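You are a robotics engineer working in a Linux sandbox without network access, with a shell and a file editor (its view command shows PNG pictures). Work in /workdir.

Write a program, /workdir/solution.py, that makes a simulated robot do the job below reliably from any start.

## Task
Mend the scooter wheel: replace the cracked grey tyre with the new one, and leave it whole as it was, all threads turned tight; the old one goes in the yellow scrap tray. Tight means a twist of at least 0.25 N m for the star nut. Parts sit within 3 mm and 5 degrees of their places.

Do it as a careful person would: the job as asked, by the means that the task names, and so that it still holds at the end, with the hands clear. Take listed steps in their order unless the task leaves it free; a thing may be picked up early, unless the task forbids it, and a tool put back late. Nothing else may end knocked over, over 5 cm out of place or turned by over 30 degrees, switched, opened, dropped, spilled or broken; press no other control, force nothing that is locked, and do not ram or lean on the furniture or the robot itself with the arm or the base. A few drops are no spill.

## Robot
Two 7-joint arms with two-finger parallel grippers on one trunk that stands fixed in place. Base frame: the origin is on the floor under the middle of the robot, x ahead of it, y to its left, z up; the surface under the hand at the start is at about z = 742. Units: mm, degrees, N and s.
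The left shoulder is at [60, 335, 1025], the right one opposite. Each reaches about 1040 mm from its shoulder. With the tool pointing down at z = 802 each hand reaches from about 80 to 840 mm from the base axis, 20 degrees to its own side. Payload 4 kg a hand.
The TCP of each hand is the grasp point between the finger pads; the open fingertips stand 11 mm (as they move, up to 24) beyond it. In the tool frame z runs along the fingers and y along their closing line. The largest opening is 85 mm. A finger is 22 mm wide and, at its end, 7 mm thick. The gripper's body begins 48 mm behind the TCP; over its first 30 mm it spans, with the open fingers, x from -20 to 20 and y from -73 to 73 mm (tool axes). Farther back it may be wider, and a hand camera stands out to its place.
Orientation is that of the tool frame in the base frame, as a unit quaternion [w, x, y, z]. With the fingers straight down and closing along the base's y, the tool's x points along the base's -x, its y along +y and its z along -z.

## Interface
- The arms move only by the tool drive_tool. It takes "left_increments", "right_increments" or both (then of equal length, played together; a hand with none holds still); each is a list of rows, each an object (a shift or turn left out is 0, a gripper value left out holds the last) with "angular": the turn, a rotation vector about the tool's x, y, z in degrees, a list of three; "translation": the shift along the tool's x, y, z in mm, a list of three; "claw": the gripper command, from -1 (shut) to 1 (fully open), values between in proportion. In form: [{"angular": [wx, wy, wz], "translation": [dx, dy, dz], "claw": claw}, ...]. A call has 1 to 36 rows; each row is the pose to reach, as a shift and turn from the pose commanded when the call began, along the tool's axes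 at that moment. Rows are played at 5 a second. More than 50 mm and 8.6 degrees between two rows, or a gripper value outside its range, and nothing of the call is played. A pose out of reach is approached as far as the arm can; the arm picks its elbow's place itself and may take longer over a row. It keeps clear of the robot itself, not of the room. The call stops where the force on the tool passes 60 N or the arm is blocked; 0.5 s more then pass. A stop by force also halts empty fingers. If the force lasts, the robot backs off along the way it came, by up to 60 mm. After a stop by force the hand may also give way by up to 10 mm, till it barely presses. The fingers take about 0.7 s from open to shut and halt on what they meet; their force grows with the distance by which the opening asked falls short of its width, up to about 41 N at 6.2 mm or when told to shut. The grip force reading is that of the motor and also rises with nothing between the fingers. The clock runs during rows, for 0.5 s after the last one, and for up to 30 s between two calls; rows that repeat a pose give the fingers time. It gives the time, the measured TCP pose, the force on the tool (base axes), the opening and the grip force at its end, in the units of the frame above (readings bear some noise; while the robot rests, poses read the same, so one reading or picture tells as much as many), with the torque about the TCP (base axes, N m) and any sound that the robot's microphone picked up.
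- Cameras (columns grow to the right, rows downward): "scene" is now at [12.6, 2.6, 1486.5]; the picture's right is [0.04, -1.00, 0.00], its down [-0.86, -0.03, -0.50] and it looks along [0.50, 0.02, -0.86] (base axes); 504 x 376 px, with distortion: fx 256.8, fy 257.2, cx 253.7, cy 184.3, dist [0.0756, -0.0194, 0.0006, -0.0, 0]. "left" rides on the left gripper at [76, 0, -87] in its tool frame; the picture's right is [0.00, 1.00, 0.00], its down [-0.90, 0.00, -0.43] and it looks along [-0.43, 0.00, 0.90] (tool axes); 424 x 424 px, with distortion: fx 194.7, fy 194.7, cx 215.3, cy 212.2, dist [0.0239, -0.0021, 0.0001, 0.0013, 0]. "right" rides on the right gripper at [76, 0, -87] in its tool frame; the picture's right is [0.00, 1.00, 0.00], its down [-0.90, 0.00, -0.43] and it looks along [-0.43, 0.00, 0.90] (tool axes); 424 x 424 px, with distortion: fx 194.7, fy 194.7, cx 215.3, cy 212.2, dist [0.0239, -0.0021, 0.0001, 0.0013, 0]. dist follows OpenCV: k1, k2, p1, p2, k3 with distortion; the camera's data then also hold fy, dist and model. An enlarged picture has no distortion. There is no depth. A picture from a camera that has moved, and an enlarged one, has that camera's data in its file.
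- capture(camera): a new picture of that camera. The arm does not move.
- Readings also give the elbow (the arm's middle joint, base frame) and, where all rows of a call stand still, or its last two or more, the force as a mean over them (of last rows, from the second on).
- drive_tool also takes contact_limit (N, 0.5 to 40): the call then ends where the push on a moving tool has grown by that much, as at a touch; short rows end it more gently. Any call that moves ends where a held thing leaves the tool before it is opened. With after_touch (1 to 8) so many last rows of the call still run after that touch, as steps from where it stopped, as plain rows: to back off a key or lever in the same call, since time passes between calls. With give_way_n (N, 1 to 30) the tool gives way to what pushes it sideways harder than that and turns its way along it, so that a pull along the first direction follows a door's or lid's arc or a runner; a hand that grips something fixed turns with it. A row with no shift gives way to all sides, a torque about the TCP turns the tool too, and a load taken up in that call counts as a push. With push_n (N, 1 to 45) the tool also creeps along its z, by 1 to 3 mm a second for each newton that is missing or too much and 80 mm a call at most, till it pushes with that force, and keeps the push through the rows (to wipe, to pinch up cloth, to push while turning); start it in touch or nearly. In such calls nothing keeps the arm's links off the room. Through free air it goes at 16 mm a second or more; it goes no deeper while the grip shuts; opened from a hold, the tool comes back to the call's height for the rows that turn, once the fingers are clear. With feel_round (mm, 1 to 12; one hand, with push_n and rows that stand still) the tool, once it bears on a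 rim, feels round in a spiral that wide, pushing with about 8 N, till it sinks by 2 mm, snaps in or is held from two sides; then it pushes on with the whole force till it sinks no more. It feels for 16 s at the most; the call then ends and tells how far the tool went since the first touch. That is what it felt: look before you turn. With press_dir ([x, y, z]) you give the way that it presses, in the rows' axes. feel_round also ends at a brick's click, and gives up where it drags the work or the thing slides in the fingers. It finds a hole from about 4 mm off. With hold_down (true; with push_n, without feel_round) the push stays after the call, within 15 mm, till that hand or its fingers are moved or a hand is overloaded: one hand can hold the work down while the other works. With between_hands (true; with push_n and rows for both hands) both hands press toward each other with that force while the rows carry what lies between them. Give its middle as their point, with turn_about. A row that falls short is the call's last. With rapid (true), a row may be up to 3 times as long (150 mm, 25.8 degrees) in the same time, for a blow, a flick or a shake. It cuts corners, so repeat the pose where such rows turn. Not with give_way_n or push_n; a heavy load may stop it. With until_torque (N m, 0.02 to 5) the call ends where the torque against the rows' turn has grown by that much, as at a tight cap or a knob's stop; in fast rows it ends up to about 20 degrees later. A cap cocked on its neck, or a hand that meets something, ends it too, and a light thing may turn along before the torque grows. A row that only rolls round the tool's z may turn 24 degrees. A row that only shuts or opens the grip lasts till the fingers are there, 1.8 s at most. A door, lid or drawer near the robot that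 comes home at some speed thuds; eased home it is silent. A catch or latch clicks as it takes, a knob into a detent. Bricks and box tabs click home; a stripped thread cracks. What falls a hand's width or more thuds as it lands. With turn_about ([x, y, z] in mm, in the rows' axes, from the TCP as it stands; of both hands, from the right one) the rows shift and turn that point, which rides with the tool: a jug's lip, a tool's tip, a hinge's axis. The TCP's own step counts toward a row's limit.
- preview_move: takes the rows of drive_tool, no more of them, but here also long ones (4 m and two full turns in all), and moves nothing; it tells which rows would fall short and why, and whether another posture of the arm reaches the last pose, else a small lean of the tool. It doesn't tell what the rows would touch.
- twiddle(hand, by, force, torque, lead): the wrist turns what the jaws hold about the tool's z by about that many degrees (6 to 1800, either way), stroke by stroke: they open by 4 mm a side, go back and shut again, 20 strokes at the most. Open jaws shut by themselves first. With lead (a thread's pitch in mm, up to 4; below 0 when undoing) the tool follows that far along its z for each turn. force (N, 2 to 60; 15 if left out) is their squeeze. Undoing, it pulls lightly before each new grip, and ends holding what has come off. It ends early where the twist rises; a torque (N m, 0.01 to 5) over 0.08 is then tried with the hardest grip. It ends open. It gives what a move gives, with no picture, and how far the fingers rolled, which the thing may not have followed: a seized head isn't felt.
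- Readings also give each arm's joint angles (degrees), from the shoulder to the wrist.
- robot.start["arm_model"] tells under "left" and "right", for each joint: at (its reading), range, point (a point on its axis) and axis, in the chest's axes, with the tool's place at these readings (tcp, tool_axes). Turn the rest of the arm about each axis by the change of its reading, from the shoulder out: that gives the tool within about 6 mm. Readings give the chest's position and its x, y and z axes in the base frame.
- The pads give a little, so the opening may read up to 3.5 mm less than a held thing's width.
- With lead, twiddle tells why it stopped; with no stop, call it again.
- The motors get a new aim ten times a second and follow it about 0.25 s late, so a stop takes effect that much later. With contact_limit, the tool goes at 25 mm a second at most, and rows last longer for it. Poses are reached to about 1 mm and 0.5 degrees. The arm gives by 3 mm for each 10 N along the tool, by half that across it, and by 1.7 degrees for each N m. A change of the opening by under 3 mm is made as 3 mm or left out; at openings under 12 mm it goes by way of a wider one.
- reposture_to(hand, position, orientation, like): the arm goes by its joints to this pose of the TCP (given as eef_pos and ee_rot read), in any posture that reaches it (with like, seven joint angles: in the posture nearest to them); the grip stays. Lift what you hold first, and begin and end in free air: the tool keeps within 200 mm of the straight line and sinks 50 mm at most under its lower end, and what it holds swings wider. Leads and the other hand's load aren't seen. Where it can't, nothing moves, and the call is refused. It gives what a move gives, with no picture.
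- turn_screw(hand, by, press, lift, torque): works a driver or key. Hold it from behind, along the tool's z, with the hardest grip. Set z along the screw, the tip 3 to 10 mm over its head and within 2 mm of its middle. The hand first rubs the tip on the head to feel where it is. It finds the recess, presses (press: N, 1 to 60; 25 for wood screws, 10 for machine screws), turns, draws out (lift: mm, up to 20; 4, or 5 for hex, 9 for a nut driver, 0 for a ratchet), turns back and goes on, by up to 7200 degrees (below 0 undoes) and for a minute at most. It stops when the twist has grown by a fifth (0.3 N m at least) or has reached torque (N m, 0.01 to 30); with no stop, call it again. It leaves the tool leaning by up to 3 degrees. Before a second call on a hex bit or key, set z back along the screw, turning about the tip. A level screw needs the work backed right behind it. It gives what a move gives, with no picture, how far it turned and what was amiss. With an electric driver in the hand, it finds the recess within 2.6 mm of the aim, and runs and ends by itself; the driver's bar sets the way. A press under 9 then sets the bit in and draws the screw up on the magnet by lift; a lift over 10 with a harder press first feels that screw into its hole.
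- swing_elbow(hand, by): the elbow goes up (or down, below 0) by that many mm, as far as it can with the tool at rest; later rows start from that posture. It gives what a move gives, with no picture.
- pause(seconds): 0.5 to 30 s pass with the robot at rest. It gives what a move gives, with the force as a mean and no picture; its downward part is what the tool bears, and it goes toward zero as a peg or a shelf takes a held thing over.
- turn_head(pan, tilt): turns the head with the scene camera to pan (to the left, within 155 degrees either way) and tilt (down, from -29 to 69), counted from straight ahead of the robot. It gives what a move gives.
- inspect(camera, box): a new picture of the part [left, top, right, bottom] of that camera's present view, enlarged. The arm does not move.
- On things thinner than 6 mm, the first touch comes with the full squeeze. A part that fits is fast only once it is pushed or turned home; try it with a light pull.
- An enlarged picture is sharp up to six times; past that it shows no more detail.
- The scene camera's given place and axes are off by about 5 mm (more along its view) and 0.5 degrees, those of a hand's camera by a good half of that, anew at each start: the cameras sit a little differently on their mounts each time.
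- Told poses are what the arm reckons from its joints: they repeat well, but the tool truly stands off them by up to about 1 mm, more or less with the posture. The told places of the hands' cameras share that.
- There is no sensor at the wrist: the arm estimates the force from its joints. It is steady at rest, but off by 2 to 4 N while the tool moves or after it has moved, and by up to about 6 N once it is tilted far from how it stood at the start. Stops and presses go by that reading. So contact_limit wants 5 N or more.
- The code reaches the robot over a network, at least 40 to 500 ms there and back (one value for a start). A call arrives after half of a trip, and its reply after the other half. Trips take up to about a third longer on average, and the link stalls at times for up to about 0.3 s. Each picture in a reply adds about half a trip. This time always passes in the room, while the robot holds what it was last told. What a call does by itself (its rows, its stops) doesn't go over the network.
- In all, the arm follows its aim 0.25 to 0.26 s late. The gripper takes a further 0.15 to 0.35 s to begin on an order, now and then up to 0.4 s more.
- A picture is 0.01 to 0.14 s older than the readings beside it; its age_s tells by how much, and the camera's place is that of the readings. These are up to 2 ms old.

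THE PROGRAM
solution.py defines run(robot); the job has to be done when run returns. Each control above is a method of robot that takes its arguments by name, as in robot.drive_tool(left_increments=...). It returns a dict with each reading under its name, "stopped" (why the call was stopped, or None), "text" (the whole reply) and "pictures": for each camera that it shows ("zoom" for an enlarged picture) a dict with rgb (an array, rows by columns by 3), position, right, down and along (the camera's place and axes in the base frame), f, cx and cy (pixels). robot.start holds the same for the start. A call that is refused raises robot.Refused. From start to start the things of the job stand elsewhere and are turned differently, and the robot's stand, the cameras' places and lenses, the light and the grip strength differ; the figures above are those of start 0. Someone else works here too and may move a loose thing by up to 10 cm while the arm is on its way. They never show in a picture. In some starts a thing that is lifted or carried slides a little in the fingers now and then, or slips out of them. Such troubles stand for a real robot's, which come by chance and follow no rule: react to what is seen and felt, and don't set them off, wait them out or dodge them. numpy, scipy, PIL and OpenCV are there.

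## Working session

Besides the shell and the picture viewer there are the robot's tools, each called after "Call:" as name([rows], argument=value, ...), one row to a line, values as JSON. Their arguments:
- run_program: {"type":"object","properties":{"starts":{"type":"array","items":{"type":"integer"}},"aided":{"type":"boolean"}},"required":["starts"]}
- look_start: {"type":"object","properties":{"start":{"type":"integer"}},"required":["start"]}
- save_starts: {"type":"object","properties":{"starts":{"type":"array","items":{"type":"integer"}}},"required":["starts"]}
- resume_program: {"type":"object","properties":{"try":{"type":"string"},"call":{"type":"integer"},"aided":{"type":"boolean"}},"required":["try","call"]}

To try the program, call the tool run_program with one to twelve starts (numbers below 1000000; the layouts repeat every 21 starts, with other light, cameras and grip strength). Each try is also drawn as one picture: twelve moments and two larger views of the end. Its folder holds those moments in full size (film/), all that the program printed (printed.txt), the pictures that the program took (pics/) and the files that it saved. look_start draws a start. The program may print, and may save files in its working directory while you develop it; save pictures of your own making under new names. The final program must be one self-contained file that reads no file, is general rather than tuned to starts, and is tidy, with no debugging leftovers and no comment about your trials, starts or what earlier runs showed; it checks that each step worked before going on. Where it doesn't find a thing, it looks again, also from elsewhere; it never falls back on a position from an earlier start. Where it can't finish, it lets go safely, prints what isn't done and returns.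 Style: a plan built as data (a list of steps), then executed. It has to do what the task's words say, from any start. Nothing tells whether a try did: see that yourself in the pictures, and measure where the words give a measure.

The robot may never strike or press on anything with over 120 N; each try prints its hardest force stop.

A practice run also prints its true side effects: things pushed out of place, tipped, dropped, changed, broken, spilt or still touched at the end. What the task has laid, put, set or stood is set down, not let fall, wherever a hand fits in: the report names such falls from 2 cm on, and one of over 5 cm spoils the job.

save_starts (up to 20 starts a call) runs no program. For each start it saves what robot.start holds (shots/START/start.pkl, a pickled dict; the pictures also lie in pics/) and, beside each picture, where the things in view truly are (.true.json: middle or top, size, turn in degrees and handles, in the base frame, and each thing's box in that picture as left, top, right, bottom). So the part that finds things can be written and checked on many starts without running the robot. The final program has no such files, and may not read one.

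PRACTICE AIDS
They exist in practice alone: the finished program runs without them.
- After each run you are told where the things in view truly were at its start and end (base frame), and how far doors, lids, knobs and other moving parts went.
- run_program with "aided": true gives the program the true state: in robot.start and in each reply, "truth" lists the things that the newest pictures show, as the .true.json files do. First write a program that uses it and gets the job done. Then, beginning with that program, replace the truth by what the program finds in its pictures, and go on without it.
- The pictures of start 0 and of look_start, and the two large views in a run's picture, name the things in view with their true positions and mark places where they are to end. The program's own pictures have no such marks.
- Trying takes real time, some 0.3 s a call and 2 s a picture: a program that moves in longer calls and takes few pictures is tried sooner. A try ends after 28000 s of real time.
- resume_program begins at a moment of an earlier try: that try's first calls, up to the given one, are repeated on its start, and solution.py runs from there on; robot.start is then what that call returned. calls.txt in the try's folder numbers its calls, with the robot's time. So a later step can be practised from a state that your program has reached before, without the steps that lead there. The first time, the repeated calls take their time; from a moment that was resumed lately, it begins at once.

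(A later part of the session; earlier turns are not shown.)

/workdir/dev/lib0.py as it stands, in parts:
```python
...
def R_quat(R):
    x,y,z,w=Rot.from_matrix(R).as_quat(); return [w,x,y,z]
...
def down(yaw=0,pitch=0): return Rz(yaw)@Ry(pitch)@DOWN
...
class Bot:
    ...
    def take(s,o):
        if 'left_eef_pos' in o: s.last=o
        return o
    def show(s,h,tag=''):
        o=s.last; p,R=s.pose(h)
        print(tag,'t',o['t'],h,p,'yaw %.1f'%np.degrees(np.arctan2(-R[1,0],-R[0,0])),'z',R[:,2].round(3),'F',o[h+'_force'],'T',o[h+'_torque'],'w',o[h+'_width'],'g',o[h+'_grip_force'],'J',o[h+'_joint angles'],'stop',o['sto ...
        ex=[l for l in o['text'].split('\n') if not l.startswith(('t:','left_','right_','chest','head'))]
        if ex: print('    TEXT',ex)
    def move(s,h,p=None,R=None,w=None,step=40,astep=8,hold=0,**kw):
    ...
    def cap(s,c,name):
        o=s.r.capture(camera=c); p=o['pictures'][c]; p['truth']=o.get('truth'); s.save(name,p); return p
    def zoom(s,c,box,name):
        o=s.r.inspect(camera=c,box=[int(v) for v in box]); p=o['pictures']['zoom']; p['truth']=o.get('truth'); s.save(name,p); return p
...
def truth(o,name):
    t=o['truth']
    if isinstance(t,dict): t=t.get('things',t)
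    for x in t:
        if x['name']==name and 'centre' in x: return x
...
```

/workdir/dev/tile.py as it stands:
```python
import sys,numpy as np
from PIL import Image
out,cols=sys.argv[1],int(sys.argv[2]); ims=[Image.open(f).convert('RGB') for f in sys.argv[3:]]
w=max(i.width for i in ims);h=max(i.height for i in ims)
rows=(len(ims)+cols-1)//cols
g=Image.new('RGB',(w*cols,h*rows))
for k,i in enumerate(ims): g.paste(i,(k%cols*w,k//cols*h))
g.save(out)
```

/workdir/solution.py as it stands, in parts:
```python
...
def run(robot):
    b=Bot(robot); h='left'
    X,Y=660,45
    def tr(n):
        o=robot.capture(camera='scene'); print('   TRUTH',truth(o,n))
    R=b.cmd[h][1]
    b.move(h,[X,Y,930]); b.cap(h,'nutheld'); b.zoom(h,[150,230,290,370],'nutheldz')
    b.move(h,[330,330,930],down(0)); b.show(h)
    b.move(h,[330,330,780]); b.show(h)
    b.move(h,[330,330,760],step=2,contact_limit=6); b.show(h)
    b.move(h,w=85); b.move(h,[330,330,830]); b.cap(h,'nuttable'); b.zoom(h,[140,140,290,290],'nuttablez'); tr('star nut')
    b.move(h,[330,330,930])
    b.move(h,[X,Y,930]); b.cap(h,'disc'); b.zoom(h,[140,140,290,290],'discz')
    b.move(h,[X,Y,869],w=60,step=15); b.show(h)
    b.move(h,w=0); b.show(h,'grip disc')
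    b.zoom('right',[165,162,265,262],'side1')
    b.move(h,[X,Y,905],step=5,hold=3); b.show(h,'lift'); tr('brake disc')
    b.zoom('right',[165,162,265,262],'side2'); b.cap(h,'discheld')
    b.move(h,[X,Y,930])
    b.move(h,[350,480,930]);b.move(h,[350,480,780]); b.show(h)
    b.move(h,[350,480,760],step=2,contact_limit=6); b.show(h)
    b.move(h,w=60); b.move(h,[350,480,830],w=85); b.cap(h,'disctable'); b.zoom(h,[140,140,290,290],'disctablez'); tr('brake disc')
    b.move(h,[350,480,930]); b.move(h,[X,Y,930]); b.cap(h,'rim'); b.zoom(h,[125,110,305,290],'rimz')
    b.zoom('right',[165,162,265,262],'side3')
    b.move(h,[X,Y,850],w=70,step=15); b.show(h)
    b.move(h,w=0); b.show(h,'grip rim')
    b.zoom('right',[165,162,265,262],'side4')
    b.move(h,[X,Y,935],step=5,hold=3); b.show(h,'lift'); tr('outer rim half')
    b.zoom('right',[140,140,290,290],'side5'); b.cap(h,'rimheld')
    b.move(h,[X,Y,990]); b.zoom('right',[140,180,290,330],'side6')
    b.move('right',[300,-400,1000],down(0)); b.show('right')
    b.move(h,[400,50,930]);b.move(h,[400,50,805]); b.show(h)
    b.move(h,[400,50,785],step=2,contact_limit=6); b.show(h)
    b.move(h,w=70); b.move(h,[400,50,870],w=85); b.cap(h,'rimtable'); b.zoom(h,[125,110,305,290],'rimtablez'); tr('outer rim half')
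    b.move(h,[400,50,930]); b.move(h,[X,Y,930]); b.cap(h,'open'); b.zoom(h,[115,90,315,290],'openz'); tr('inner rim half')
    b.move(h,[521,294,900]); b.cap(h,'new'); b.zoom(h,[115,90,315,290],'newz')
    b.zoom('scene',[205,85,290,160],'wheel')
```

Call:
resume_program(try="003_start0", call=19, aided=true)

```text
start 0: the program ran to its end; ended at 315 s after 63 calls; force stops 1, the hardest at 60 N; side effects: none; picture: runs/004_start0/film.png
truly, at the start (base frame, mm): new tyre middle [521.0, 294.0, 764.0], turned -161.0 degrees; outer rim half middle [660.0, 45.0, 820.0], turned -87.0 degrees; brake disc middle [660.0, 45.0, 850.0], turned -87.0 degrees; star nut middle [660.0, 45.0, 870.0], turned -87.0 degrees; cracked grey tyre middle [660.0, 45.0, 797.0], turned -87.0 degrees; yellow scrap tray top [669.0, -305.0, 746.0], turned 93.0 degrees; yellow scrap tray middle [669.0, -305.0, 757.0], turned -87.0 degrees
truly, at the end (base frame, mm): new tyre middle [521.0, 294.0, 764.0], turned -161.0 degrees; outer rim half middle [660.0, 45.0, 820.0], turned -87.0 degrees; star nut middle [329.0, 328.0, 754.0], turned 90.0 degrees; cracked grey tyre middle [660.0, 45.0, 797.0], turned -87.0 degrees; yellow scrap tray top [669.0, -305.0, 746.0], turned 93.0 degrees; leaflet middle [814.0, 437.0, 875.0], turned -99.0 degrees
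, 75.8, 93.3, 56.5, -81.6, 99.7, -171.8] stop None
    TEXT ["left joints allow a turn about the tool's z of: [350.0, 0.0]"]
grip rim t 285.8 left [646.7  78.9 866.9] yaw 1.2 z [ 0.022  0.026 -0.999] F [-1.0, 0.3, 1.7] T [-0.13, 0.05, -0.11] w 0.0 g 30.1 J [49.8, 76.4, 95.4, 57.0, -80.0, 100.4, -172.1] stop stopped in row 1 (left hand): the held thing left the tool; the commanded pose is now the measured one
    TEXT ["left joints allow a turn about the tool's z of: [350.0, 0.0]", 'stopped in row 1 (left hand): the held thing left the tool; the commanded pose is now the measured one']
lift t 288.3 left [651.4  65.4 890.8] yaw 0.6 z [ 0.022  0.022 -1.   ] F [-2.6, 0.1, -0.7] T [-0.13, -0.48, 0.02] w 0.0 g 30.4 J [48.3, 76.5, 100.4, 51.5, -84.3, 105.1, -175.2] stop None
    TEXT ['left hand out of reach, approached as far as the arm can: row 7 (row 7: joint 7 at its end (1 is at the shoulder); short by 5.0 mm and 0.0 degrees)', "left joints allow a turn about the tool's z of: [350.0, 0.0]"]
   TRUTH {'name': 'outer rim half', 'centre': [660.0, 45.0, 820.0], 'size': [176.0, 176.0, 45.0], 'yaw': -87.0, 'tilt': 0, 'foot_top_z': [797.0, 842.0]}
 t 293.9 right [ 299.2 -399.8 1000.2] yaw -0.0 z [ 0.004  0.004 -1.   ] F [1.4, 0.3, -0.1] T [0.15, 0.41, 0.12] w 85.2 g 0.1 J [-77.9, 52.1, -120.7, 118.8, 42.8, 93.0, 126.9] stop None
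    TEXT ["right joints allow a turn about the tool's z of: [360.0, -70.0]"]
 t 297.7 left [389.7  73.3 766.7] yaw 0.6 z [ 0.018  0.024 -1.   ] F [-1.0, -0.1, 4.4] T [0.04, 0.04, -0.02] w 0.0 g 30.2 J [84.7, 85.9, 98.5, 113.5, -82.0, 94.5, -151.2] stop stopped in row 4 (left hand): the force on the tool passed its limit at 60 N (the readings are from after the stop); the commanded pose is now the measured one
    TEXT ["left joints allow a turn about the tool's z of: [360.0, -20.0]", 'stops so far: 1, the hardest at 60 N', 'stopped in row 4 (left hand): the force on the tool passed its limit at 60 N (the readings are from after the stop); the commanded pose is now the measured one']
 t 301.6 left [399.8  49.3 784.5] yaw 0.6 z [ 0.018  0.024 -1.   ] F [-1.5, -0.1, -1.8] T [-0.17, -0.29, 0.02] w 0.0 g 30.8 J [85.0, 84.5, 99.8, 108.5, -80.7, 96.0, -155.9] stop None
    TEXT ["left joints allow a turn about the tool's z of: [360.0, -20.0]", 'stops so far: 1, the hardest at 60 N']
   TRUTH {'name': 'outer rim half', 'centre': [660.0, 45.0, 820.0], 'size': [176.0, 176.0, 45.0], 'yaw': -87.0, 'tilt': 0, 'foot_top_z': [797.0, 842.0]}
   TRUTH None
```

```bash
cd /workdir/runs/004_start0 && head -32 printed.txt | cut -c1-330
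```

```text
 t 238.5 left [328.1 329.  930.3] yaw 0.2 z [-0.004  0.002 -1.   ] F [0.1, -1.7, -0.7] T [0.13, 0.02, -0.02] w 43.6 g 40.8 J [43.3, 4.2, 46.6, 127.6, -3.8, 49.7, -174.5] stop None
    TEXT ["left joints allow a turn about the tool's z of: [350.0, 0.0]"]
 t 240.0 left [329.  328.9 780.7] yaw 0.2 z [-0.002  0.002 -1.   ] F [-0.9, -1.1, 0.4] T [0.02, 0.06, -0.02] w 43.6 g 40.9 J [18.4, 29.1, 24.2, 139.5, -40.8, 17.7, -137.7] stop None
    TEXT ["left joints allow a turn about the tool's z of: [360.0, -70.0]"]
 t 242.6 left [329.6 329.4 767.9] yaw 0.2 z [-0.002  0.002 -1.   ] F [-0.1, -0.3, 0.1] T [0.0, 0.09, -0.03] w 43.6 g 40.7 J [14.8, 31.4, 19.7, 139.8, -44.2, 14.5, -134.7] stop stopped in row 9 (left hand): the force on the tool changed by as much as was asked; the commanded pose now lies on the row's line, as far along as the to
    TEXT ["left joints allow a turn about the tool's z of: [360.0, -70.0]", "stopped in row 9 (left hand): the force on the tool changed by as much as was asked; the commanded pose now lies on the row's line, as far along as the tool got"]
   TRUTH {'name': 'star nut', 'centre': [329.0, 328.0, 754.0], 'size': [44.0, 42.0, 24.0], 'yaw': 90.0, 'tilt': 0, 'foot_top_z': [742.0, 766.0]}
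 t 254.9 left [638.   61.5 869.5] yaw 0.2 z [ 0.  0. -1.] F [-1.5, -0.8, 1.2] T [0.07, -0.29, 0.0] w 60.4 g 0.1 J [50.2, 76.4, 96.0, 56.0, -81.8, 102.5, -172.7] stop None
    TEXT ["left joints allow a turn about the tool's z of: [350.0, 0.0]"]
grip disc t 256.8 left [637.8  62.3 869.4] yaw 0.1 z [-0.002 -0.    -1.   ] F [-3.8, 0.3, -1.4] T [0.04, -0.17, -0.14] w 0.0 g 30.4 J [50.1, 76.4, 95.9, 56.1, -81.7, 102.5, -172.5] stop None
    TEXT ["left joints allow a turn about the tool's z of: [350.0, 0.0]"]
lift t 260.2 left [638.6  61.7 905.8] yaw 0.1 z [ 0.  0. -1.] F [-0.2, -1.1, -1.2] T [0.15, 0.01, -0.15] w 0.0 g 30.2 J [49.1, 73.0, 95.8, 52.7, -79.7, 104.7, -174.3] stop None
    TEXT ["left joints allow a turn about the tool's z of: [350.0, 0.0]"]
   TRUTH {'name': 'brake disc', 'centre': [660.0, 45.0, 850.0], 'size': [120.0, 120.0, 16.0], 'yaw': -177.0, 'tilt': 0, 'foot_top_z': [842.0, 858.0]}
 t 267.4 left [329.8 498.  779.4] yaw 0.1 z [-0.002 -0.002 -1.   ] F [-0.7, -1.0, 0.6] T [0.11, -0.17, -0.08] w 0.0 g 30.3 J [17.7, 61.1, 82.5, 131.8, -71.8, 66.0, -71.9] stop None
    TEXT ["left joints allow a turn about the tool's z of: [360.0, -110.0]"]
 t 270.2 left [330.3 497.3 766.2] yaw 0.1 z [ 0.  0. -1.] F [-1.4, 0.2, 0.9] T [-0.28, -0.13, 0.04] w 0.0 g 30.6 J [17.0, 62.5, 80.4, 132.3, -74.5, 65.2, -70.6] stop stopped in row 10 (left hand): the force on the tool changed by as much as was asked; the commanded pose now lies on the row's line, as far along as the tool got
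    TEXT ["left joints allow a turn about the tool's z of: [360.0, -110.0]", "stopped in row 10 (left hand): the force on the tool changed by as much as was asked; the commanded pose now lies on the row's line, as far along as the tool got"]
   TRUTH {'name': 'brake disc', 'centre': [660.0, 45.0, 850.0], 'size': [120.0, 120.0, 16.0], 'yaw': -177.0, 'tilt': 0, 'foot_top_z': [842.0, 858.0]}
 t 282.8 left [644.3  54.2 863. ] yaw -0.8 z [ 0.018 -0.028 -0.999] F [1.8, -14.0, 17.5] T [-0.72, -0.23, -0.05] w 74.8 g 12.7 J [50.2, 75.8, 93.3, 56.5, -81.6, 99.7, -171.8] stop None
    TEXT ["left joints allow a turn about the tool's z of: [350.0, 0.0]"]
grip rim t 285.8 left [646.7  78.9 866.9] yaw 1.2 z [ 0.022  0.026 -0.999] F [-1.0, 0.3, 1.7] T [-0.13, 0.05, -0.11] w 0.0 g 30.1 J [49.8, 76.4, 95.4, 57.0, -80.0, 100.4, -172.1] stop stopped in row 1 (left hand): the held thing left the tool; the commanded pose is now the measured one
    TEXT ["left joints allow a turn about the tool's z of: [350.0, 0.0]", 'stopped in row 1 (left hand): the held thing left the tool; the commanded pose is now the measured one']
lift t 288.3 left [651.4  65.4 890.8] yaw 0.6 z [ 0.022  0.022 -1.   ] F [-2.6, 0.1, -0.7] T [-0.13, -0.48, 0.02] w 0.0 g 30.4 J [48.3, 76.5, 100.4, 51.5, -84.3, 105.1, -175.2] stop None
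    TEXT ['left hand out of reach, approached as far as the arm can: row 7 (row 7: joint 7 at its end (1 is at the shoulder); short by 5.0 mm and 0.0 degrees)', "left joints allow a turn about the tool's z of: [350.0, 0.0]"]
   TRUTH {'name': 'outer rim half', 'centre': [660.0, 45.0, 820.0], 'size': [176.0, 176.0, 45.0], 'yaw': -87.0, 'tilt': 0, 'foot_top_z': [797.0, 842.0]}
 t 293.9 right [ 299.2 -399.8 1000.2] yaw -0.0 z [ 0.004  0.004 -1.   ] F [1.4, 0.3, -0.1] T [0.15, 0.41, 0.12] w 85.2 g 0.1 J [-77.9, 52.1, -120.7, 118.8, 42.8, 93.0, 126.9] stop None
    TEXT ["right joints allow a turn about the tool's z of: [360.0, -70.0]"]
 t 297.7 left [389.7  73.3 766.7] yaw 0.6 z [ 0.018  0.024 -1.   ] F [-1.0, -0.1, 4.4] T [0.04, 0.04, -0.02] w 0.0 g 30.2 J [84.7, 85.9, 98.5, 113.5, -82.0, 94.5, -151.2] stop stopped in row 4 (left hand): the force on the tool passed its limit at 60 N (the readings are from after the stop); the commanded pose is now the measure
    TEXT ["left joints allow a turn about the tool's z of: [360.0, -20.0]", 'stops so far: 1, the hardest at 60 N', 'stopped in row 4 (left hand): the force on the tool passed its limit at 60 N (the readings are from after the stop); the commanded pose is now the measured one']
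 t 301.6 left [399.8  49.3 784.5] yaw 0.6 z [ 0.018  0.024 -1.   ] F [-1.5, -0.1, -1.8] T [-0.17, -0.29, 0.02] w 0.0 g 30.8 J [85.0, 84.5, 99.8, 108.5, -80.7, 96.0, -155.9] stop None
    TEXT ["left joints allow a turn about the tool's z of: [360.0, -20.0]", 'stops so far: 1, the hardest at 60 N']
```

```bash
cd /workdir && cat >> dev/lib0.py <<'E'

class Kin:
    def __init__(s,start,h):
        m=start['arm_model'][h]; C=np.array(start['chest axes']).T; c=np.array(start['chest position'])
        s.at=np.array(m['at']); s.range=np.array(m['range'])
        s.pt=np.array(m['point'])@C.T+c; s.ax=np.array(m['axis'])@C.T; s.ax/=np.linalg.norm(s.ax,axis=1)[:,None]
        s.tcp=C@np.array(m['tcp'])+c; s.R=Rot.from_matrix(C@np.array(m['tool_axes']).T).as_matrix()
        s.shoulder=np.array([*s.pt[0,:2],s.pt[1,2]])
    def fk(s,q):
        R=np.eye(3); t=np.zeros(3); P=[];A=[]
        Ms=Rot.from_rotvec(s.ax*np.radians(q-s.at)[:,None]).as_matrix()
        for p,a,M in zip(s.pt,s.ax,Ms):
            P.append(R@p+t); A.append(R@a)
            t=t+R@(p-M@p); R=R@M
        return R@s.tcp+t,R@s.R,np.array(P),np.array(A)
    def ik(s,p,R):
        d=np.array(p)-s.shoulder; az=np.degrees(np.arctan2(d[1],d[0]))
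        q=np.array([az*np.sign(s.ax[0,2]),40,0,80,0,60,0.])
        _,R0,_,A=s.fk(q)
        q[6]=np.degrees(np.arctan2(np.cross(R0[:,0],R[:,0])@A[6],R0[:,0]@R[:,0]))
        free=[0,1,3,4,5,6]
        for i in range(40):
            p0,R0,P,A=s.fk(q)
            e=np.r_[p-p0,300*Rot.from_matrix(R@R0.T).as_rotvec()]
            if np.linalg.norm(e)<0.1: return q
            J=np.vstack([np.cross(A,p0-P).T,300*A.T])[:,free]
            dq=np.degrees(np.linalg.solve(J.T@J+25*np.eye(6),J.T@e))
            q[free]+=dq*min(1,20/np.abs(dq).max())
            q=np.clip(q,s.range[:,0],s.range[:,1])
        return None
def go(b,h,p=None,R=None,**kw):
    p=b.cmd[h][0] if p is None else np.array(p,float)
    o=b.move(h,p,R,**kw)
    if 'out of reach' in o['text'] or (o['stopped'] and 'contact_limit' not in kw):
        b.show(h,'FAIL'); raise RuntimeError('x')
    return o
def repost(b,K,h,p,R):
    q=K[h].ik(np.array(p,float),R); print('like',None if q is None else q.round(1))
    o=b.take(b.r.reposture_to(hand=h,position=[float(v) for v in p],orientation=[float(v) for v in R_quat(R)],like=q.tolist())); b.cmd[h]=(np.array(p,float),R); b.show(h,'repost')
E
cat > /tmp/k.py <<'E'
import sys; sys.path.insert(0,'/workdir/dev')
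from lib0 import *
d=pickle.load(open('/workdir/shots/0/start.pkl','rb'))
for h in ['left','right']:
    K=Kin(d,h); print(K.shoulder, np.linalg.norm(np.diff(np.vstack([K.pt,K.tcp]),axis=0),axis=1))
    print(K.fk(np.array([50.2, 76.4, 96.0, 56.0, -81.8, 102.5, -172.7]))[0])
    for z in [770,870,930,980,1050]:
        for r in [250,300,650,680,700,720]:
            q=K.ik(K.shoulder*[1,1,0]+[r,0,z],down(180)); print(z,r,None if q is None else q.round(1))
import json
for s in range(20):
    th={}
    for c in ['scene','left','right']:
        for t in json.load(open(f'/workdir/shots/{s}/pics/000_{c}.true.json'))['things']:
            th[t['name']]=np.array(t.get('centre',t.get('top')))[:2]
    L=np.array([60,330]);R=np.array([60,-330])
    n=np.linalg.norm
    w=th['star nut'];t=th['new tyre'];y=th['yellow scrap tray']
    print(s,'wheel L %.0f R %.0f | tyre L %.0f R %.0f | tray L %.0f R %.0f'%(n(w-L),n(w-R),n(t-L),n(t-R),n(y-L),n(y-R)), 'tyre-wheel %.0f'%n(t-w))
E
python /tmp/k.py | tail -52
```

```text
770 300 [ -0.3  31.5   0.  133.7  -0.   14.8   0.3]
770 650 [-0.1 61.8  0.  55.5 -0.  62.7  0.1]
770 680 [-0.1 66.7  0.  44.2 -0.  69.1  0.1]
770 700 [-0.1 70.7  0.  34.8 -0.  74.5  0.1]
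770 720 [-0.1 76.3  0.  21.8 -0.  81.9  0.1]
870 250 [ -0.3   9.9   0.  135.7  -0.   34.3   0.3]
870 300 [ -0.3  15.3   0.  127.7  -0.   37.    0.3]
870 650 [-0.1 55.5  0.  49.8 -0.  74.6  0.1]
870 680 [-0.1 61.3  0.  37.2 -0.  81.4  0.1]
870 700 [-0.1 66.5  0.  25.8 -0.  87.7  0.1]
870 720 None
930 250 [ -0.3   1.7   0.  129.2  -0.   49.1   0.3]
930 300 [ -0.3   8.1   0.  121.9  -0.   50.1   0.3]
930 650 [-0.1 53.4  0.  43.2 -0.  83.4  0.1]
930 680 [-0.1 60.4  0.  28.4 -0.  91.2  0.1]
930 700 [-1.000e-01  6.860e+01  0.000e+00  1.020e+01 -0.000e+00  1.012e+02
  1.000e-01]
930 720 None
980 250 [ -0.3  -3.2   0.  122.8  -0.   60.4   0.3]
980 300 [ -0.3   3.6   0.  115.9  -0.   60.4   0.3]
980 650 [-0.1 53.   0.  34.9 -0.  92.1  0.1]
980 680 [-1.000e-01  6.270e+01  0.000e+00  1.410e+01 -0.000e+00  1.032e+02
  1.000e-01]
980 700 None
980 720 None
1050 250 [ -0.3  -7.3   0.  112.5  -0.   74.8   0.3]
1050 300 [ -0.3  -0.3   0.  106.2  -0.   74.1   0.3]
1050 650 [-1.000e-01  5.760e+01  0.000e+00  1.190e+01 -0.000e+00  1.104e+02
  1.000e-01]
1050 680 None
1050 700 None
1050 720 None
0 wheel L 664 R 708 | tyre L 462 R 776 | tray L 880 R 610 tyre-wheel 285
1 wheel L 804 R 676 | tyre L 701 R 801 | tray L 1017 R 623 tyre-wheel 257
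2 wheel L 625 R 787 | tyre L 461 R 886 | tray L 804 R 644 tyre-wheel 303
3 wheel L 673 R 835 | tyre L 502 R 904 | tray L 856 R 721 tyre-wheel 293
4 wheel L 676 R 702 | tyre L 580 R 932 | tray L 890 R 603 tyre-wheel 378
5 wheel L 774 R 660 | tyre L 576 R 742 | tray L 970 R 571 tyre-wheel 299
6 wheel L 672 R 666 | tyre L 485 R 764 | tray L 902 R 587 tyre-wheel 289
7 wheel L 691 R 729 | tyre L 510 R 891 | tray L 884 R 611 tyre-wheel 383
8 wheel L 670 R 663 | tyre L 564 R 843 | tray L 901 R 583 tyre-wheel 305
9 wheel L 674 R 666 | tyre L 391 R 708 | tray L 906 R 590 tyre-wheel 337
10 wheel L 665 R 690 | tyre L 542 R 825 | tray L 865 R 567 tyre-wheel 272
11 wheel L 630 R 883 | tyre L 641 R 1118 | tray L 785 R 737 tyre-wheel 351
12 wheel L 761 R 670 | tyre L 627 R 838 | tray L 983 R 612 tyre-wheel 333
13 wheel L 681 R 734 | tyre L 511 R 896 | tray L 887 R 633 tyre-wheel 373
14 wheel L 855 R 659 | tyre L 708 R 843 | tray L 1058 R 612 tyre-wheel 386
15 wheel L 790 R 661 | tyre L 581 R 756 | tray L 1018 R 624 tyre-wheel 327
16 wheel L 805 R 687 | tyre L 653 R 810 | tray L 1008 R 619 tyre-wheel 309
17 wheel L 662 R 797 | tyre L 472 R 917 | tray L 865 R 698 tyre-wheel 369
18 wheel L 709 R 668 | tyre L 454 R 829 | tray L 945 R 612 tyre-wheel 433
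19 wheel L 701 R 760 | tyre L 532 R 860 | tray L 903 R 663 tyre-wheel 304
```

```bash
cd /workdir && cat dev/lib0.py > solution.py; cat >> solution.py <<'E'
def run(robot):
    np.set_printoptions(suppress=True)
    b=Bot(robot); h='left'
    print(robot.start.keys())
    st=robot.start if 'arm_model' in robot.start else None
    K={x:Kin(st,x) for x in ('left','right')}
    X,Y=660,45
    def tr(n):
        o=robot.capture(camera=h); print('   TRUTH',truth(o,n))
    G=lambda *a,**k: go(b,h,*a,**k)
    R=down(154)
    G([X,Y,930]); b.cap(h,'nutheld'); b.zoom(h,[150,230,290,370],'nutheldz')
    G([450,200,960]); repost(b,K,h,[450,200,960],R)
    G([350,200,930]); b.show(h)
    G([350,200,780]); b.show(h)
    G([350,200,760],step=2,contact_limit=6); b.show(h)
    G(w=85); G([350,200,830]); b.cap(h,'nuttable'); b.zoom(h,[140,140,290,290],'nuttablez'); tr('star nut')
    G([350,200,930])
    G([X,Y,930]); b.show(h); b.cap(h,'disc'); b.zoom(h,[140,140,290,290],'discz')
    G([X,Y,869],w=60,step=15); b.show(h)
    G(w=0); b.show(h,'grip disc')
    b.zoom('right',[165,162,265,262],'side1')
    G([X,Y,905],step=5,hold=3); b.show(h,'lift'); tr('brake disc')
    b.zoom('right',[165,162,265,262],'side2'); b.cap(h,'discheld')
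    G([X,Y,930])
    G([350,420,930]);G([350,420,780]); b.show(h)
    G([350,420,760],step=2,contact_limit=6); b.show(h)
    G(w=60); G([350,420,830],w=85); b.cap(h,'disctable'); b.zoom(h,[140,140,290,290],'disctablez'); tr('brake disc')
    G([350,420,930]); G([X,Y,930]); b.show(h); b.cap(h,'rim'); b.zoom(h,[125,110,305,290],'rimz')
    b.zoom('right',[165,162,265,262],'side3')
    G([X,Y,850],w=70,step=15); b.show(h)
    G(w=0); b.show(h,'grip rim')
    b.zoom('right',[165,162,265,262],'side4')
    G([X,Y,935],step=5,hold=3); b.show(h,'lift'); tr('outer rim half')
    b.zoom('right',[140,140,290,290],'side5'); b.cap(h,'rimheld')
    G([X,Y,980]); b.zoom('right',[140,180,290,330],'side6')
    b.zoom('right',[185,180,245,240],'side7')
    b.move('right',[300,-400,1000],down(0)); b.show('right')
    G([400,50,930]);G([400,50,805]); b.show(h)
    G([400,50,785],step=2,contact_limit=6); b.show(h)
    G(w=70); G([400,50,870],w=85); b.cap(h,'rimtable'); b.zoom(h,[125,110,305,290],'rimtablez'); tr('outer rim half')
    G([400,50,930]); G([X,Y,930]); b.show(h); b.cap(h,'open'); b.zoom(h,[115,90,315,290],'openz'); tr('inner rim half')
    G([521,294,900]); b.cap(h,'new'); b.zoom(h,[115,90,315,290],'newz')
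    b.zoom('scene',[205,85,290,160],'wheel')
E
```

```text
(no output)
```

Call:
resume_program(try="003_start0", call=19, aided=true)

```text
start 0: the program ran to its end; ended at 324 s after 66 calls; force stops 0; side effects: none; picture: runs/005_start0/film.png
truly, at the start (base frame, mm): new tyre middle [521.0, 294.0, 764.0], turned -161.0 degrees; outer rim half middle [660.0, 45.0, 820.0], turned -87.0 degrees; brake disc middle [660.0, 45.0, 850.0], turned -87.0 degrees; star nut middle [660.0, 45.0, 870.0], turned -87.0 degrees; cracked grey tyre middle [660.0, 45.0, 797.0], turned -87.0 degrees; yellow scrap tray top [669.0, -305.0, 746.0], turned 93.0 degrees; yellow scrap tray middle [669.0, -305.0, 757.0], turned -87.0 degrees
truly, at the end (base frame, mm): inner rim half middle [660.0, 45.0, 785.0], turned -87.0 degrees; new tyre middle [521.0, 294.0, 764.0], turned -161.0 degrees; outer rim half middle [401.0, 50.0, 765.0], turned -90.0 degrees; brake disc middle [351.0, 420.0, 750.0], turned -91.0 degrees; star nut middle [351.0, 199.0, 754.0], turned -117.0 degrees; cracked grey tyre middle [660.0, 45.0, 797.0], turned -87.0 degrees; yellow scrap tray top [669.0, -305.0, 746.0], turned 93.0 degrees; leaflet middle [814.0, 437.0, 875.0], turned -99.0 degrees
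 -0.2] T [-0.01, -0.08, -0.05] w 70.0 g 0.0 J [24.2, 59.2, -3.3, 45.9, 3.0, 75.0, -0.7] stop None
    TEXT ["left joints allow a turn about the tool's z of: [190.0, -190.0]"]
grip rim t 293.0 left [660.   45.  850.2] yaw 154.0 z [ 0. -0. -1.] F [0.4, -0.6, -0.7] T [-0.03, -0.09, -0.03] w 40.0 g 40.6 J [24.2, 59.1, -3.3, 46.0, 3.0, 75.0, -0.7] stop None
    TEXT ["left joints allow a turn about the tool's z of: [190.0, -190.0]"]
lift t 298.2 left [659.7  44.9 935. ] yaw 154.0 z [-0.002  0.    -1.   ] F [-0.4, -1.5, -4.7] T [0.04, -0.04, -0.04] w 40.0 g 40.5 J [24.4, 56.5, -3.3, 35.9, 2.7, 87.7, -0.4] stop None
    TEXT ["left joints allow a turn about the tool's z of: [190.0, -190.0]"]
   TRUTH {'name': 'outer rim half', 'centre': [660.0, 45.0, 905.0], 'size': [176.0, 176.0, 45.0], 'yaw': -87.0, 'tilt': 0, 'foot_top_z': [882.0, 927.0]}
 t 304.5 right [ 299.5 -399.7 1000.1] yaw -0.1 z [ 0.     0.008 -1.   ] F [1.8, -0.4, -0.8] T [0.29, 0.38, 0.12] w 85.2 g 0.1 J [-77.8, 52.5, -120.8, 118.7, 42.8, 93.2, 126.7] stop None
    TEXT ["right joints allow a turn about the tool's z of: [360.0, -70.0]"]
 t 309.0 left [400.1  49.5 804.6] yaw 154.0 z [ 0. -0. -1.] F [-2.3, 1.1, -2.6] T [-0.25, -0.24, 0.11] w 40.0 g 40.7 J [36.0, 36.6, -4.9, 106.0, 4.8, 37.6, -17.7] stop None
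    TEXT ["left joints allow a turn about the tool's z of: [250.0, -220.0]"]
 t 311.1 left [400.8  49.5 798.3] yaw 154.0 z [-0.002  0.    -1.   ] F [-1.5, -0.5, -3.3] T [0.04, -0.24, 0.0] w 40.0 g 40.6 J [36.0, 37.4, -4.8, 106.1, 4.9, 36.8, -17.8] stop stopped in row 6 (left hand): the force on the tool changed by as much as was asked; the commanded pose now lies on the row's line, as far along as the tool got
    TEXT ["left joints allow a turn about the tool's z of: [250.0, -220.0]", "stopped in row 6 (left hand): the force on the tool changed by as much as was asked; the commanded pose now lies on the row's line, as far along as the tool got"]
   TRUTH {'name': 'outer rim half', 'centre': [401.0, 50.0, 765.0], 'size': [176.0, 176.0, 45.0], 'yaw': -90.0, 'tilt': 0, 'foot_top_z': [742.0, 787.0]}
 t 319.6 left [658.8  46.1 929.6] yaw 154.0 z [-0.004  0.001 -1.   ] F [-1.8, 0.0, -0.2] T [-0.04, -0.21, 0.07] w 85.2 g 0.1 J [24.2, 56.4, -3.8, 37.2, 3.1, 86.7, -0.5] stop None
    TEXT ["left joints allow a turn about the tool's z of: [190.0, -190.0]"]
   TRUTH {'name': 'inner rim half', 'centre': [660.0, 45.0, 785.0], 'size': [176.0, 176.0, 25.0], 'yaw': -87.0, 'tilt': 0, 'foot_top_z': [773.0, 798.0]}
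```

Call:
save_starts(starts=[21,22,24,32,35,37,40,61,82,43])

```text
shots/21: start.pkl, pics/000_scene.true.json, pics/000_right.true.json, pics/000_left.true.json
shots/22: start.pkl, pics/000_scene.true.json, pics/000_right.true.json, pics/000_left.true.json
shots/24: start.pkl, pics/000_scene.true.json, pics/000_right.true.json, pics/000_left.true.json
shots/32: start.pkl, pics/000_scene.true.json, pics/000_right.true.json, pics/000_left.true.json
shots/35: start.pkl, pics/000_scene.true.json, pics/000_right.true.json, pics/000_left.true.json
shots/37: start.pkl, pics/000_scene.true.json, pics/000_right.true.json, pics/000_left.true.json
shots/40: start.pkl, pics/000_scene.true.json, pics/000_right.true.json, pics/000_left.true.json
shots/61: start.pkl, pics/000_scene.true.json, pics/000_right.true.json, pics/000_left.true.json
shots/82: start.pkl, pics/000_scene.true.json, pics/000_right.true.json, pics/000_left.true.json
shots/43: start.pkl, pics/000_scene.true.json, pics/000_right.true.json, pics/000_left.true.json
```

```bash
cd /workdir/runs/005_start0 && head -36 printed.txt | grep -v 'TEXT \["left joints allow[^,]*,[^,]*$' | cut -c1-250; python /workdir/dev/tile.py /tmp/t.png 4 side[1-7].png nutheldz.png nuttablez.png discz.png discheld.png disctablez.png;  python /workdir/dev/tile.py /tmp/t2.png 4 rim.png rimz.png rimheld.png rimtablez.png open.png openz.png new.png newz.png; sed -i 's/for s in range(20)/for s in [0,21,1,22,43,3,24,11,32,14,35,16,37,19,40,61,82]/; s/print(s,/print(s,w,t,y,/' /tmp/k.py; python /tmp/k.py | tail -17
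```

```text
dict_keys(['stopped', 'text', 't', 'left_eef_pos', 'left_ee_rot', 'left_force', 'left_torque', 'left_width', 'left_grip_force', 'left_joint angles', 'left_elbow', 'right_eef_pos', 'right_ee_rot', 'right_force', 'right_torque', 'right_width', 'right_g
like [ 18.2  18.9   0.  100.3   0.   60.8   7.8]
repost t 248.1 left [450.3 200.6 959.8] yaw 154.0 z [-0.004  0.001 -1.   ] F [-1.7, -1.8, -0.3] T [0.19, -0.12, -0.12] w 43.6 g 41.1 J [17.9, 19.1, -0.4, 100.0, 0.2, 61.1, 7.6] stop None
 t 249.4 left [349.7 200.1 930.1] yaw 154.0 z [-0.001  0.002 -1.   ] F [0.0, -0.2, -0.8] T [-0.03, 0.03, -0.07] w 43.6 g 40.7 J [21.7, 10.3, -2.6, 119.0, 0.7, 50.8, 1.3] stop None
 t 251.1 left [350.2 199.9 779.9] yaw 154.0 z [-0.004  0.001 -1.   ] F [-1.1, -1.1, 0.1] T [0.1, -0.19, -0.11] w 43.6 g 40.4 J [22.8, 30.8, -1.5, 130.0, 2.5, 19.4, -0.5] stop None
 t 253.4 left [350.1 199.8 768. ] yaw 154.0 z [-0.004  0.001 -1.   ] F [-0.5, -0.4, 1.4] T [-0.05, -0.04, -0.05] w 43.6 g 40.6 J [22.9, 32.9, -1.4, 130.3, 2.6, 17.1, -0.6] stop stopped in row 8 (left hand): the force on the tool changed by as much as
    TEXT ["left joints allow a turn about the tool's z of: [250.0, -250.0]", "stopped in row 8 (left hand): the force on the tool changed by as much as was asked; the commanded pose now lies on the row's line, as far along as the tool got"]
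   TRUTH {'name': 'star nut', 'centre': [351.0, 199.0, 754.0], 'size': [44.0, 42.0, 24.0], 'yaw': -117.0, 'tilt': 0, 'foot_top_z': [742.0, 766.0]}
 t 261.7 left [659.2  45.7 931.2] yaw 154.0 z [-0.004  0.001 -1.   ] F [-2.2, 0.1, -1.5] T [-0.11, -0.26, -0.08] w 85.2 g 0.1 J [24.8, 56.5, -1.7, 36.6, 1.4, 87.2, 0.2] stop None
 t 264.2 left [659.   45.9 869.5] yaw 154.0 z [-0.002  0.    -1.   ] F [-1.5, -0.9, 0.0] T [-0.09, -0.15, 0.06] w 60.4 g 0.1 J [24.7, 58.0, -1.8, 44.6, 1.6, 77.5, 0.0] stop None
grip disc t 266.4 left [659.1  45.6 870.3] yaw 154.0 z [ 0. -0. -1.] F [-1.5, -1.0, 0.1] T [-0.02, -0.2, 0.05] w 34.0 g 39.8 J [24.7, 58.0, -1.8, 44.6, 1.5, 77.5, 0.0] stop None
lift t 269.8 left [659.5  45.9 906.1] yaw 154.0 z [ 0. -0. -1.] F [-1.7, -0.2, -4.6] T [-0.15, -0.18, -0.13] w 34.0 g 39.9 J [24.7, 56.8, -1.8, 40.5, 1.5, 82.7, 0.1] stop None
   TRUTH {'name': 'brake disc', 'centre': [660.0, 46.0, 886.0], 'size': [120.0, 120.0, 16.0], 'yaw': -87.0, 'tilt': 0, 'foot_top_z': [878.0, 894.0]}
 t 277.3 left [349.4 420.8 779.3] yaw 154.1 z [ 0. -0. -1.] F [-0.8, -0.6, -1.0] T [0.04, -0.18, 0.11] w 34.0 g 39.8 J [-16.6, 30.0, 1.4, 132.8, -2.3, 17.3, 46.0] stop None
 t 279.4 left [349.8 420.5 771. ] yaw 154.0 z [ 0. -0. -1.] F [-0.7, -1.0, 3.4] T [-0.12, 0.2, -0.13] w 34.0 g 40.4 J [-16.6, 31.5, 1.2, 133.0, -2.4, 15.5, 45.9] stop stopped in row 7 (left hand): the force on the tool changed by as much as was asked
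    TEXT ["left joints allow a turn about the tool's z of: [210.0, -290.0]", "stopped in row 7 (left hand): the force on the tool changed by as much as was asked; the commanded pose now lies on the row's line, as far along as the tool got"]
   TRUTH {'name': 'brake disc', 'centre': [351.0, 420.0, 750.0], 'size': [120.0, 120.0, 16.0], 'yaw': -91.0, 'tilt': 0, 'foot_top_z': [742.0, 758.0]}
 t 287.8 left [660.2  45.  929.5] yaw 154.1 z [-0.003  0.003 -1.   ] F [-1.9, 0.5, 0.9] T [-0.22, -0.34, 0.02] w 85.2 g 0.0 J [24.4, 56.9, -3.3, 36.1, 2.8, 87.3, -0.4] stop None
 t 291.0 left [660.3  44.9 850.4] yaw 154.0 z [ 0. -0. -1.] F [-0.1, -0.2, -0.2] T [-0.01, -0.08, -0.05] w 70.0 g 0.0 J [24.2, 59.2, -3.3, 45.9, 3.0, 75.0, -0.7] stop None
grip rim t 293.0 left [660.   45.  850.2] yaw 154.0 z [ 0. -0. -1.] F [0.4, -0.6, -0.7] T [-0.03, -0.09, -0.03] w 40.0 g 40.6 J [24.2, 59.1, -3.3, 46.0, 3.0, 75.0, -0.7] stop None
lift t 298.2 left [659.7  44.9 935. ] yaw 154.0 z [-0.002  0.    -1.   ] F [-0.4, -1.5, -4.7] T [0.04, -0.04, -0.04] w 40.0 g 40.5 J [24.4, 56.5, -3.3, 35.9, 2.7, 87.7, -0.4] stop None
   TRUTH {'name': 'outer rim half', 'centre': [660.0, 45.0, 905.0], 'size': [176.0, 176.0, 45.0], 'yaw': -87.0, 'tilt': 0, 'foot_top_z': [882.0, 927.0]}
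 t 304.5 right [ 299.5 -399.7 1000.1] yaw -0.1 z [ 0.     0.008 -1.   ] F [1.8, -0.4, -0.8] T [0.29, 0.38, 0.12] w 85.2 g 0.1 J [-77.8, 52.5, -120.8, 118.7, 42.8, 93.2, 126.7] stop None
    TEXT ["right joints allow a turn about the tool's z of: [360.0, -70.0]"]
 t 309.0 left [400.1  49.5 804.6] yaw 154.0 z [ 0. -0. -1.] F [-2.3, 1.1, -2.6] T [-0.25, -0.24, 0.11] w 40.0 g 40.7 J [36.0, 36.6, -4.9, 106.0, 4.8, 37.6, -17.7] stop None
0 [660.  45.] [521. 294.] [ 669. -305.] wheel L 664 R 708 | tyre L 462 R 776 | tray L 880 R 610 tyre-wheel 285
21 [660.  45.] [521. 294.] [ 669. -305.] wheel L 664 R 708 | tyre L 462 R 776 | tray L 880 R 610 tyre-wheel 285
1 [ 710. -143.] [727. 113.] [ 662. -490.] wheel L 804 R 676 | tyre L 701 R 801 | tray L 1017 R 623 tyre-wheel 257
22 [ 710. -143.] [727. 113.] [ 662. -490.] wheel L 804 R 676 | tyre L 701 R 801 | tray L 1017 R 623 tyre-wheel 257
43 [ 710. -144.] [727. 113.] [ 662. -490.] wheel L 804 R 676 | tyre L 701 R 801 | tray L 1017 R 623 tyre-wheel 258
3 [717. 186.] [552. 428.] [ 761. -162.] wheel L 673 R 835 | tyre L 502 R 904 | tray L 856 R 721 tyre-wheel 293
24 [717. 186.] [552. 428.] [ 761. -162.] wheel L 673 R 835 | tyre L 502 R 904 | tray L 856 R 721 tyre-wheel 293
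11 [689. 290.] [624. 635.] [744. -56.] wheel L 630 R 883 | tyre L 641 R 1118 | tray L 785 R 737 tyre-wheel 351
32 [689. 290.] [624. 635.] [744. -56.] wheel L 630 R 883 | tyre L 641 R 1118 | tray L 785 R 737 tyre-wheel 351
14 [ 711. -225.] [747. 159.] [ 625. -564.] wheel L 855 R 659 | tyre L 708 R 843 | tray L 1058 R 612 tyre-wheel 386
35 [ 711. -225.] [747. 159.] [ 625. -564.] wheel L 855 R 659 | tyre L 708 R 843 | tray L 1058 R 612 tyre-wheel 386
16 [ 718. -134.] [694. 174.] [ 661. -479.] wheel L 805 R 687 | tyre L 653 R 810 | tray L 1008 R 619 tyre-wheel 309
37 [ 718. -134.] [694. 174.] [ 660. -480.] wheel L 805 R 687 | tyre L 653 R 810 | tray L 1008 R 618 tyre-wheel 309
19 [709.  65.] [592. 346.] [ 721. -285.] wheel L 701 R 760 | tyre L 532 R 860 | tray L 903 R 663 tyre-wheel 304
40 [709.  64.] [592. 346.] [ 720. -286.] wheel L 701 R 759 | tyre L 532 R 860 | tray L 903 R 661 tyre-wheel 305
61 [709.  64.] [592. 346.] [ 720. -286.] wheel L 701 R 759 | tyre L 532 R 860 | tray L 903 R 661 tyre-wheel 305
82 [709.  64.] [592. 346.] [ 720. -286.] wheel L 701 R 759 | tyre L 532 R 860 | tray L 903 R 661 tyre-wheel 305
```

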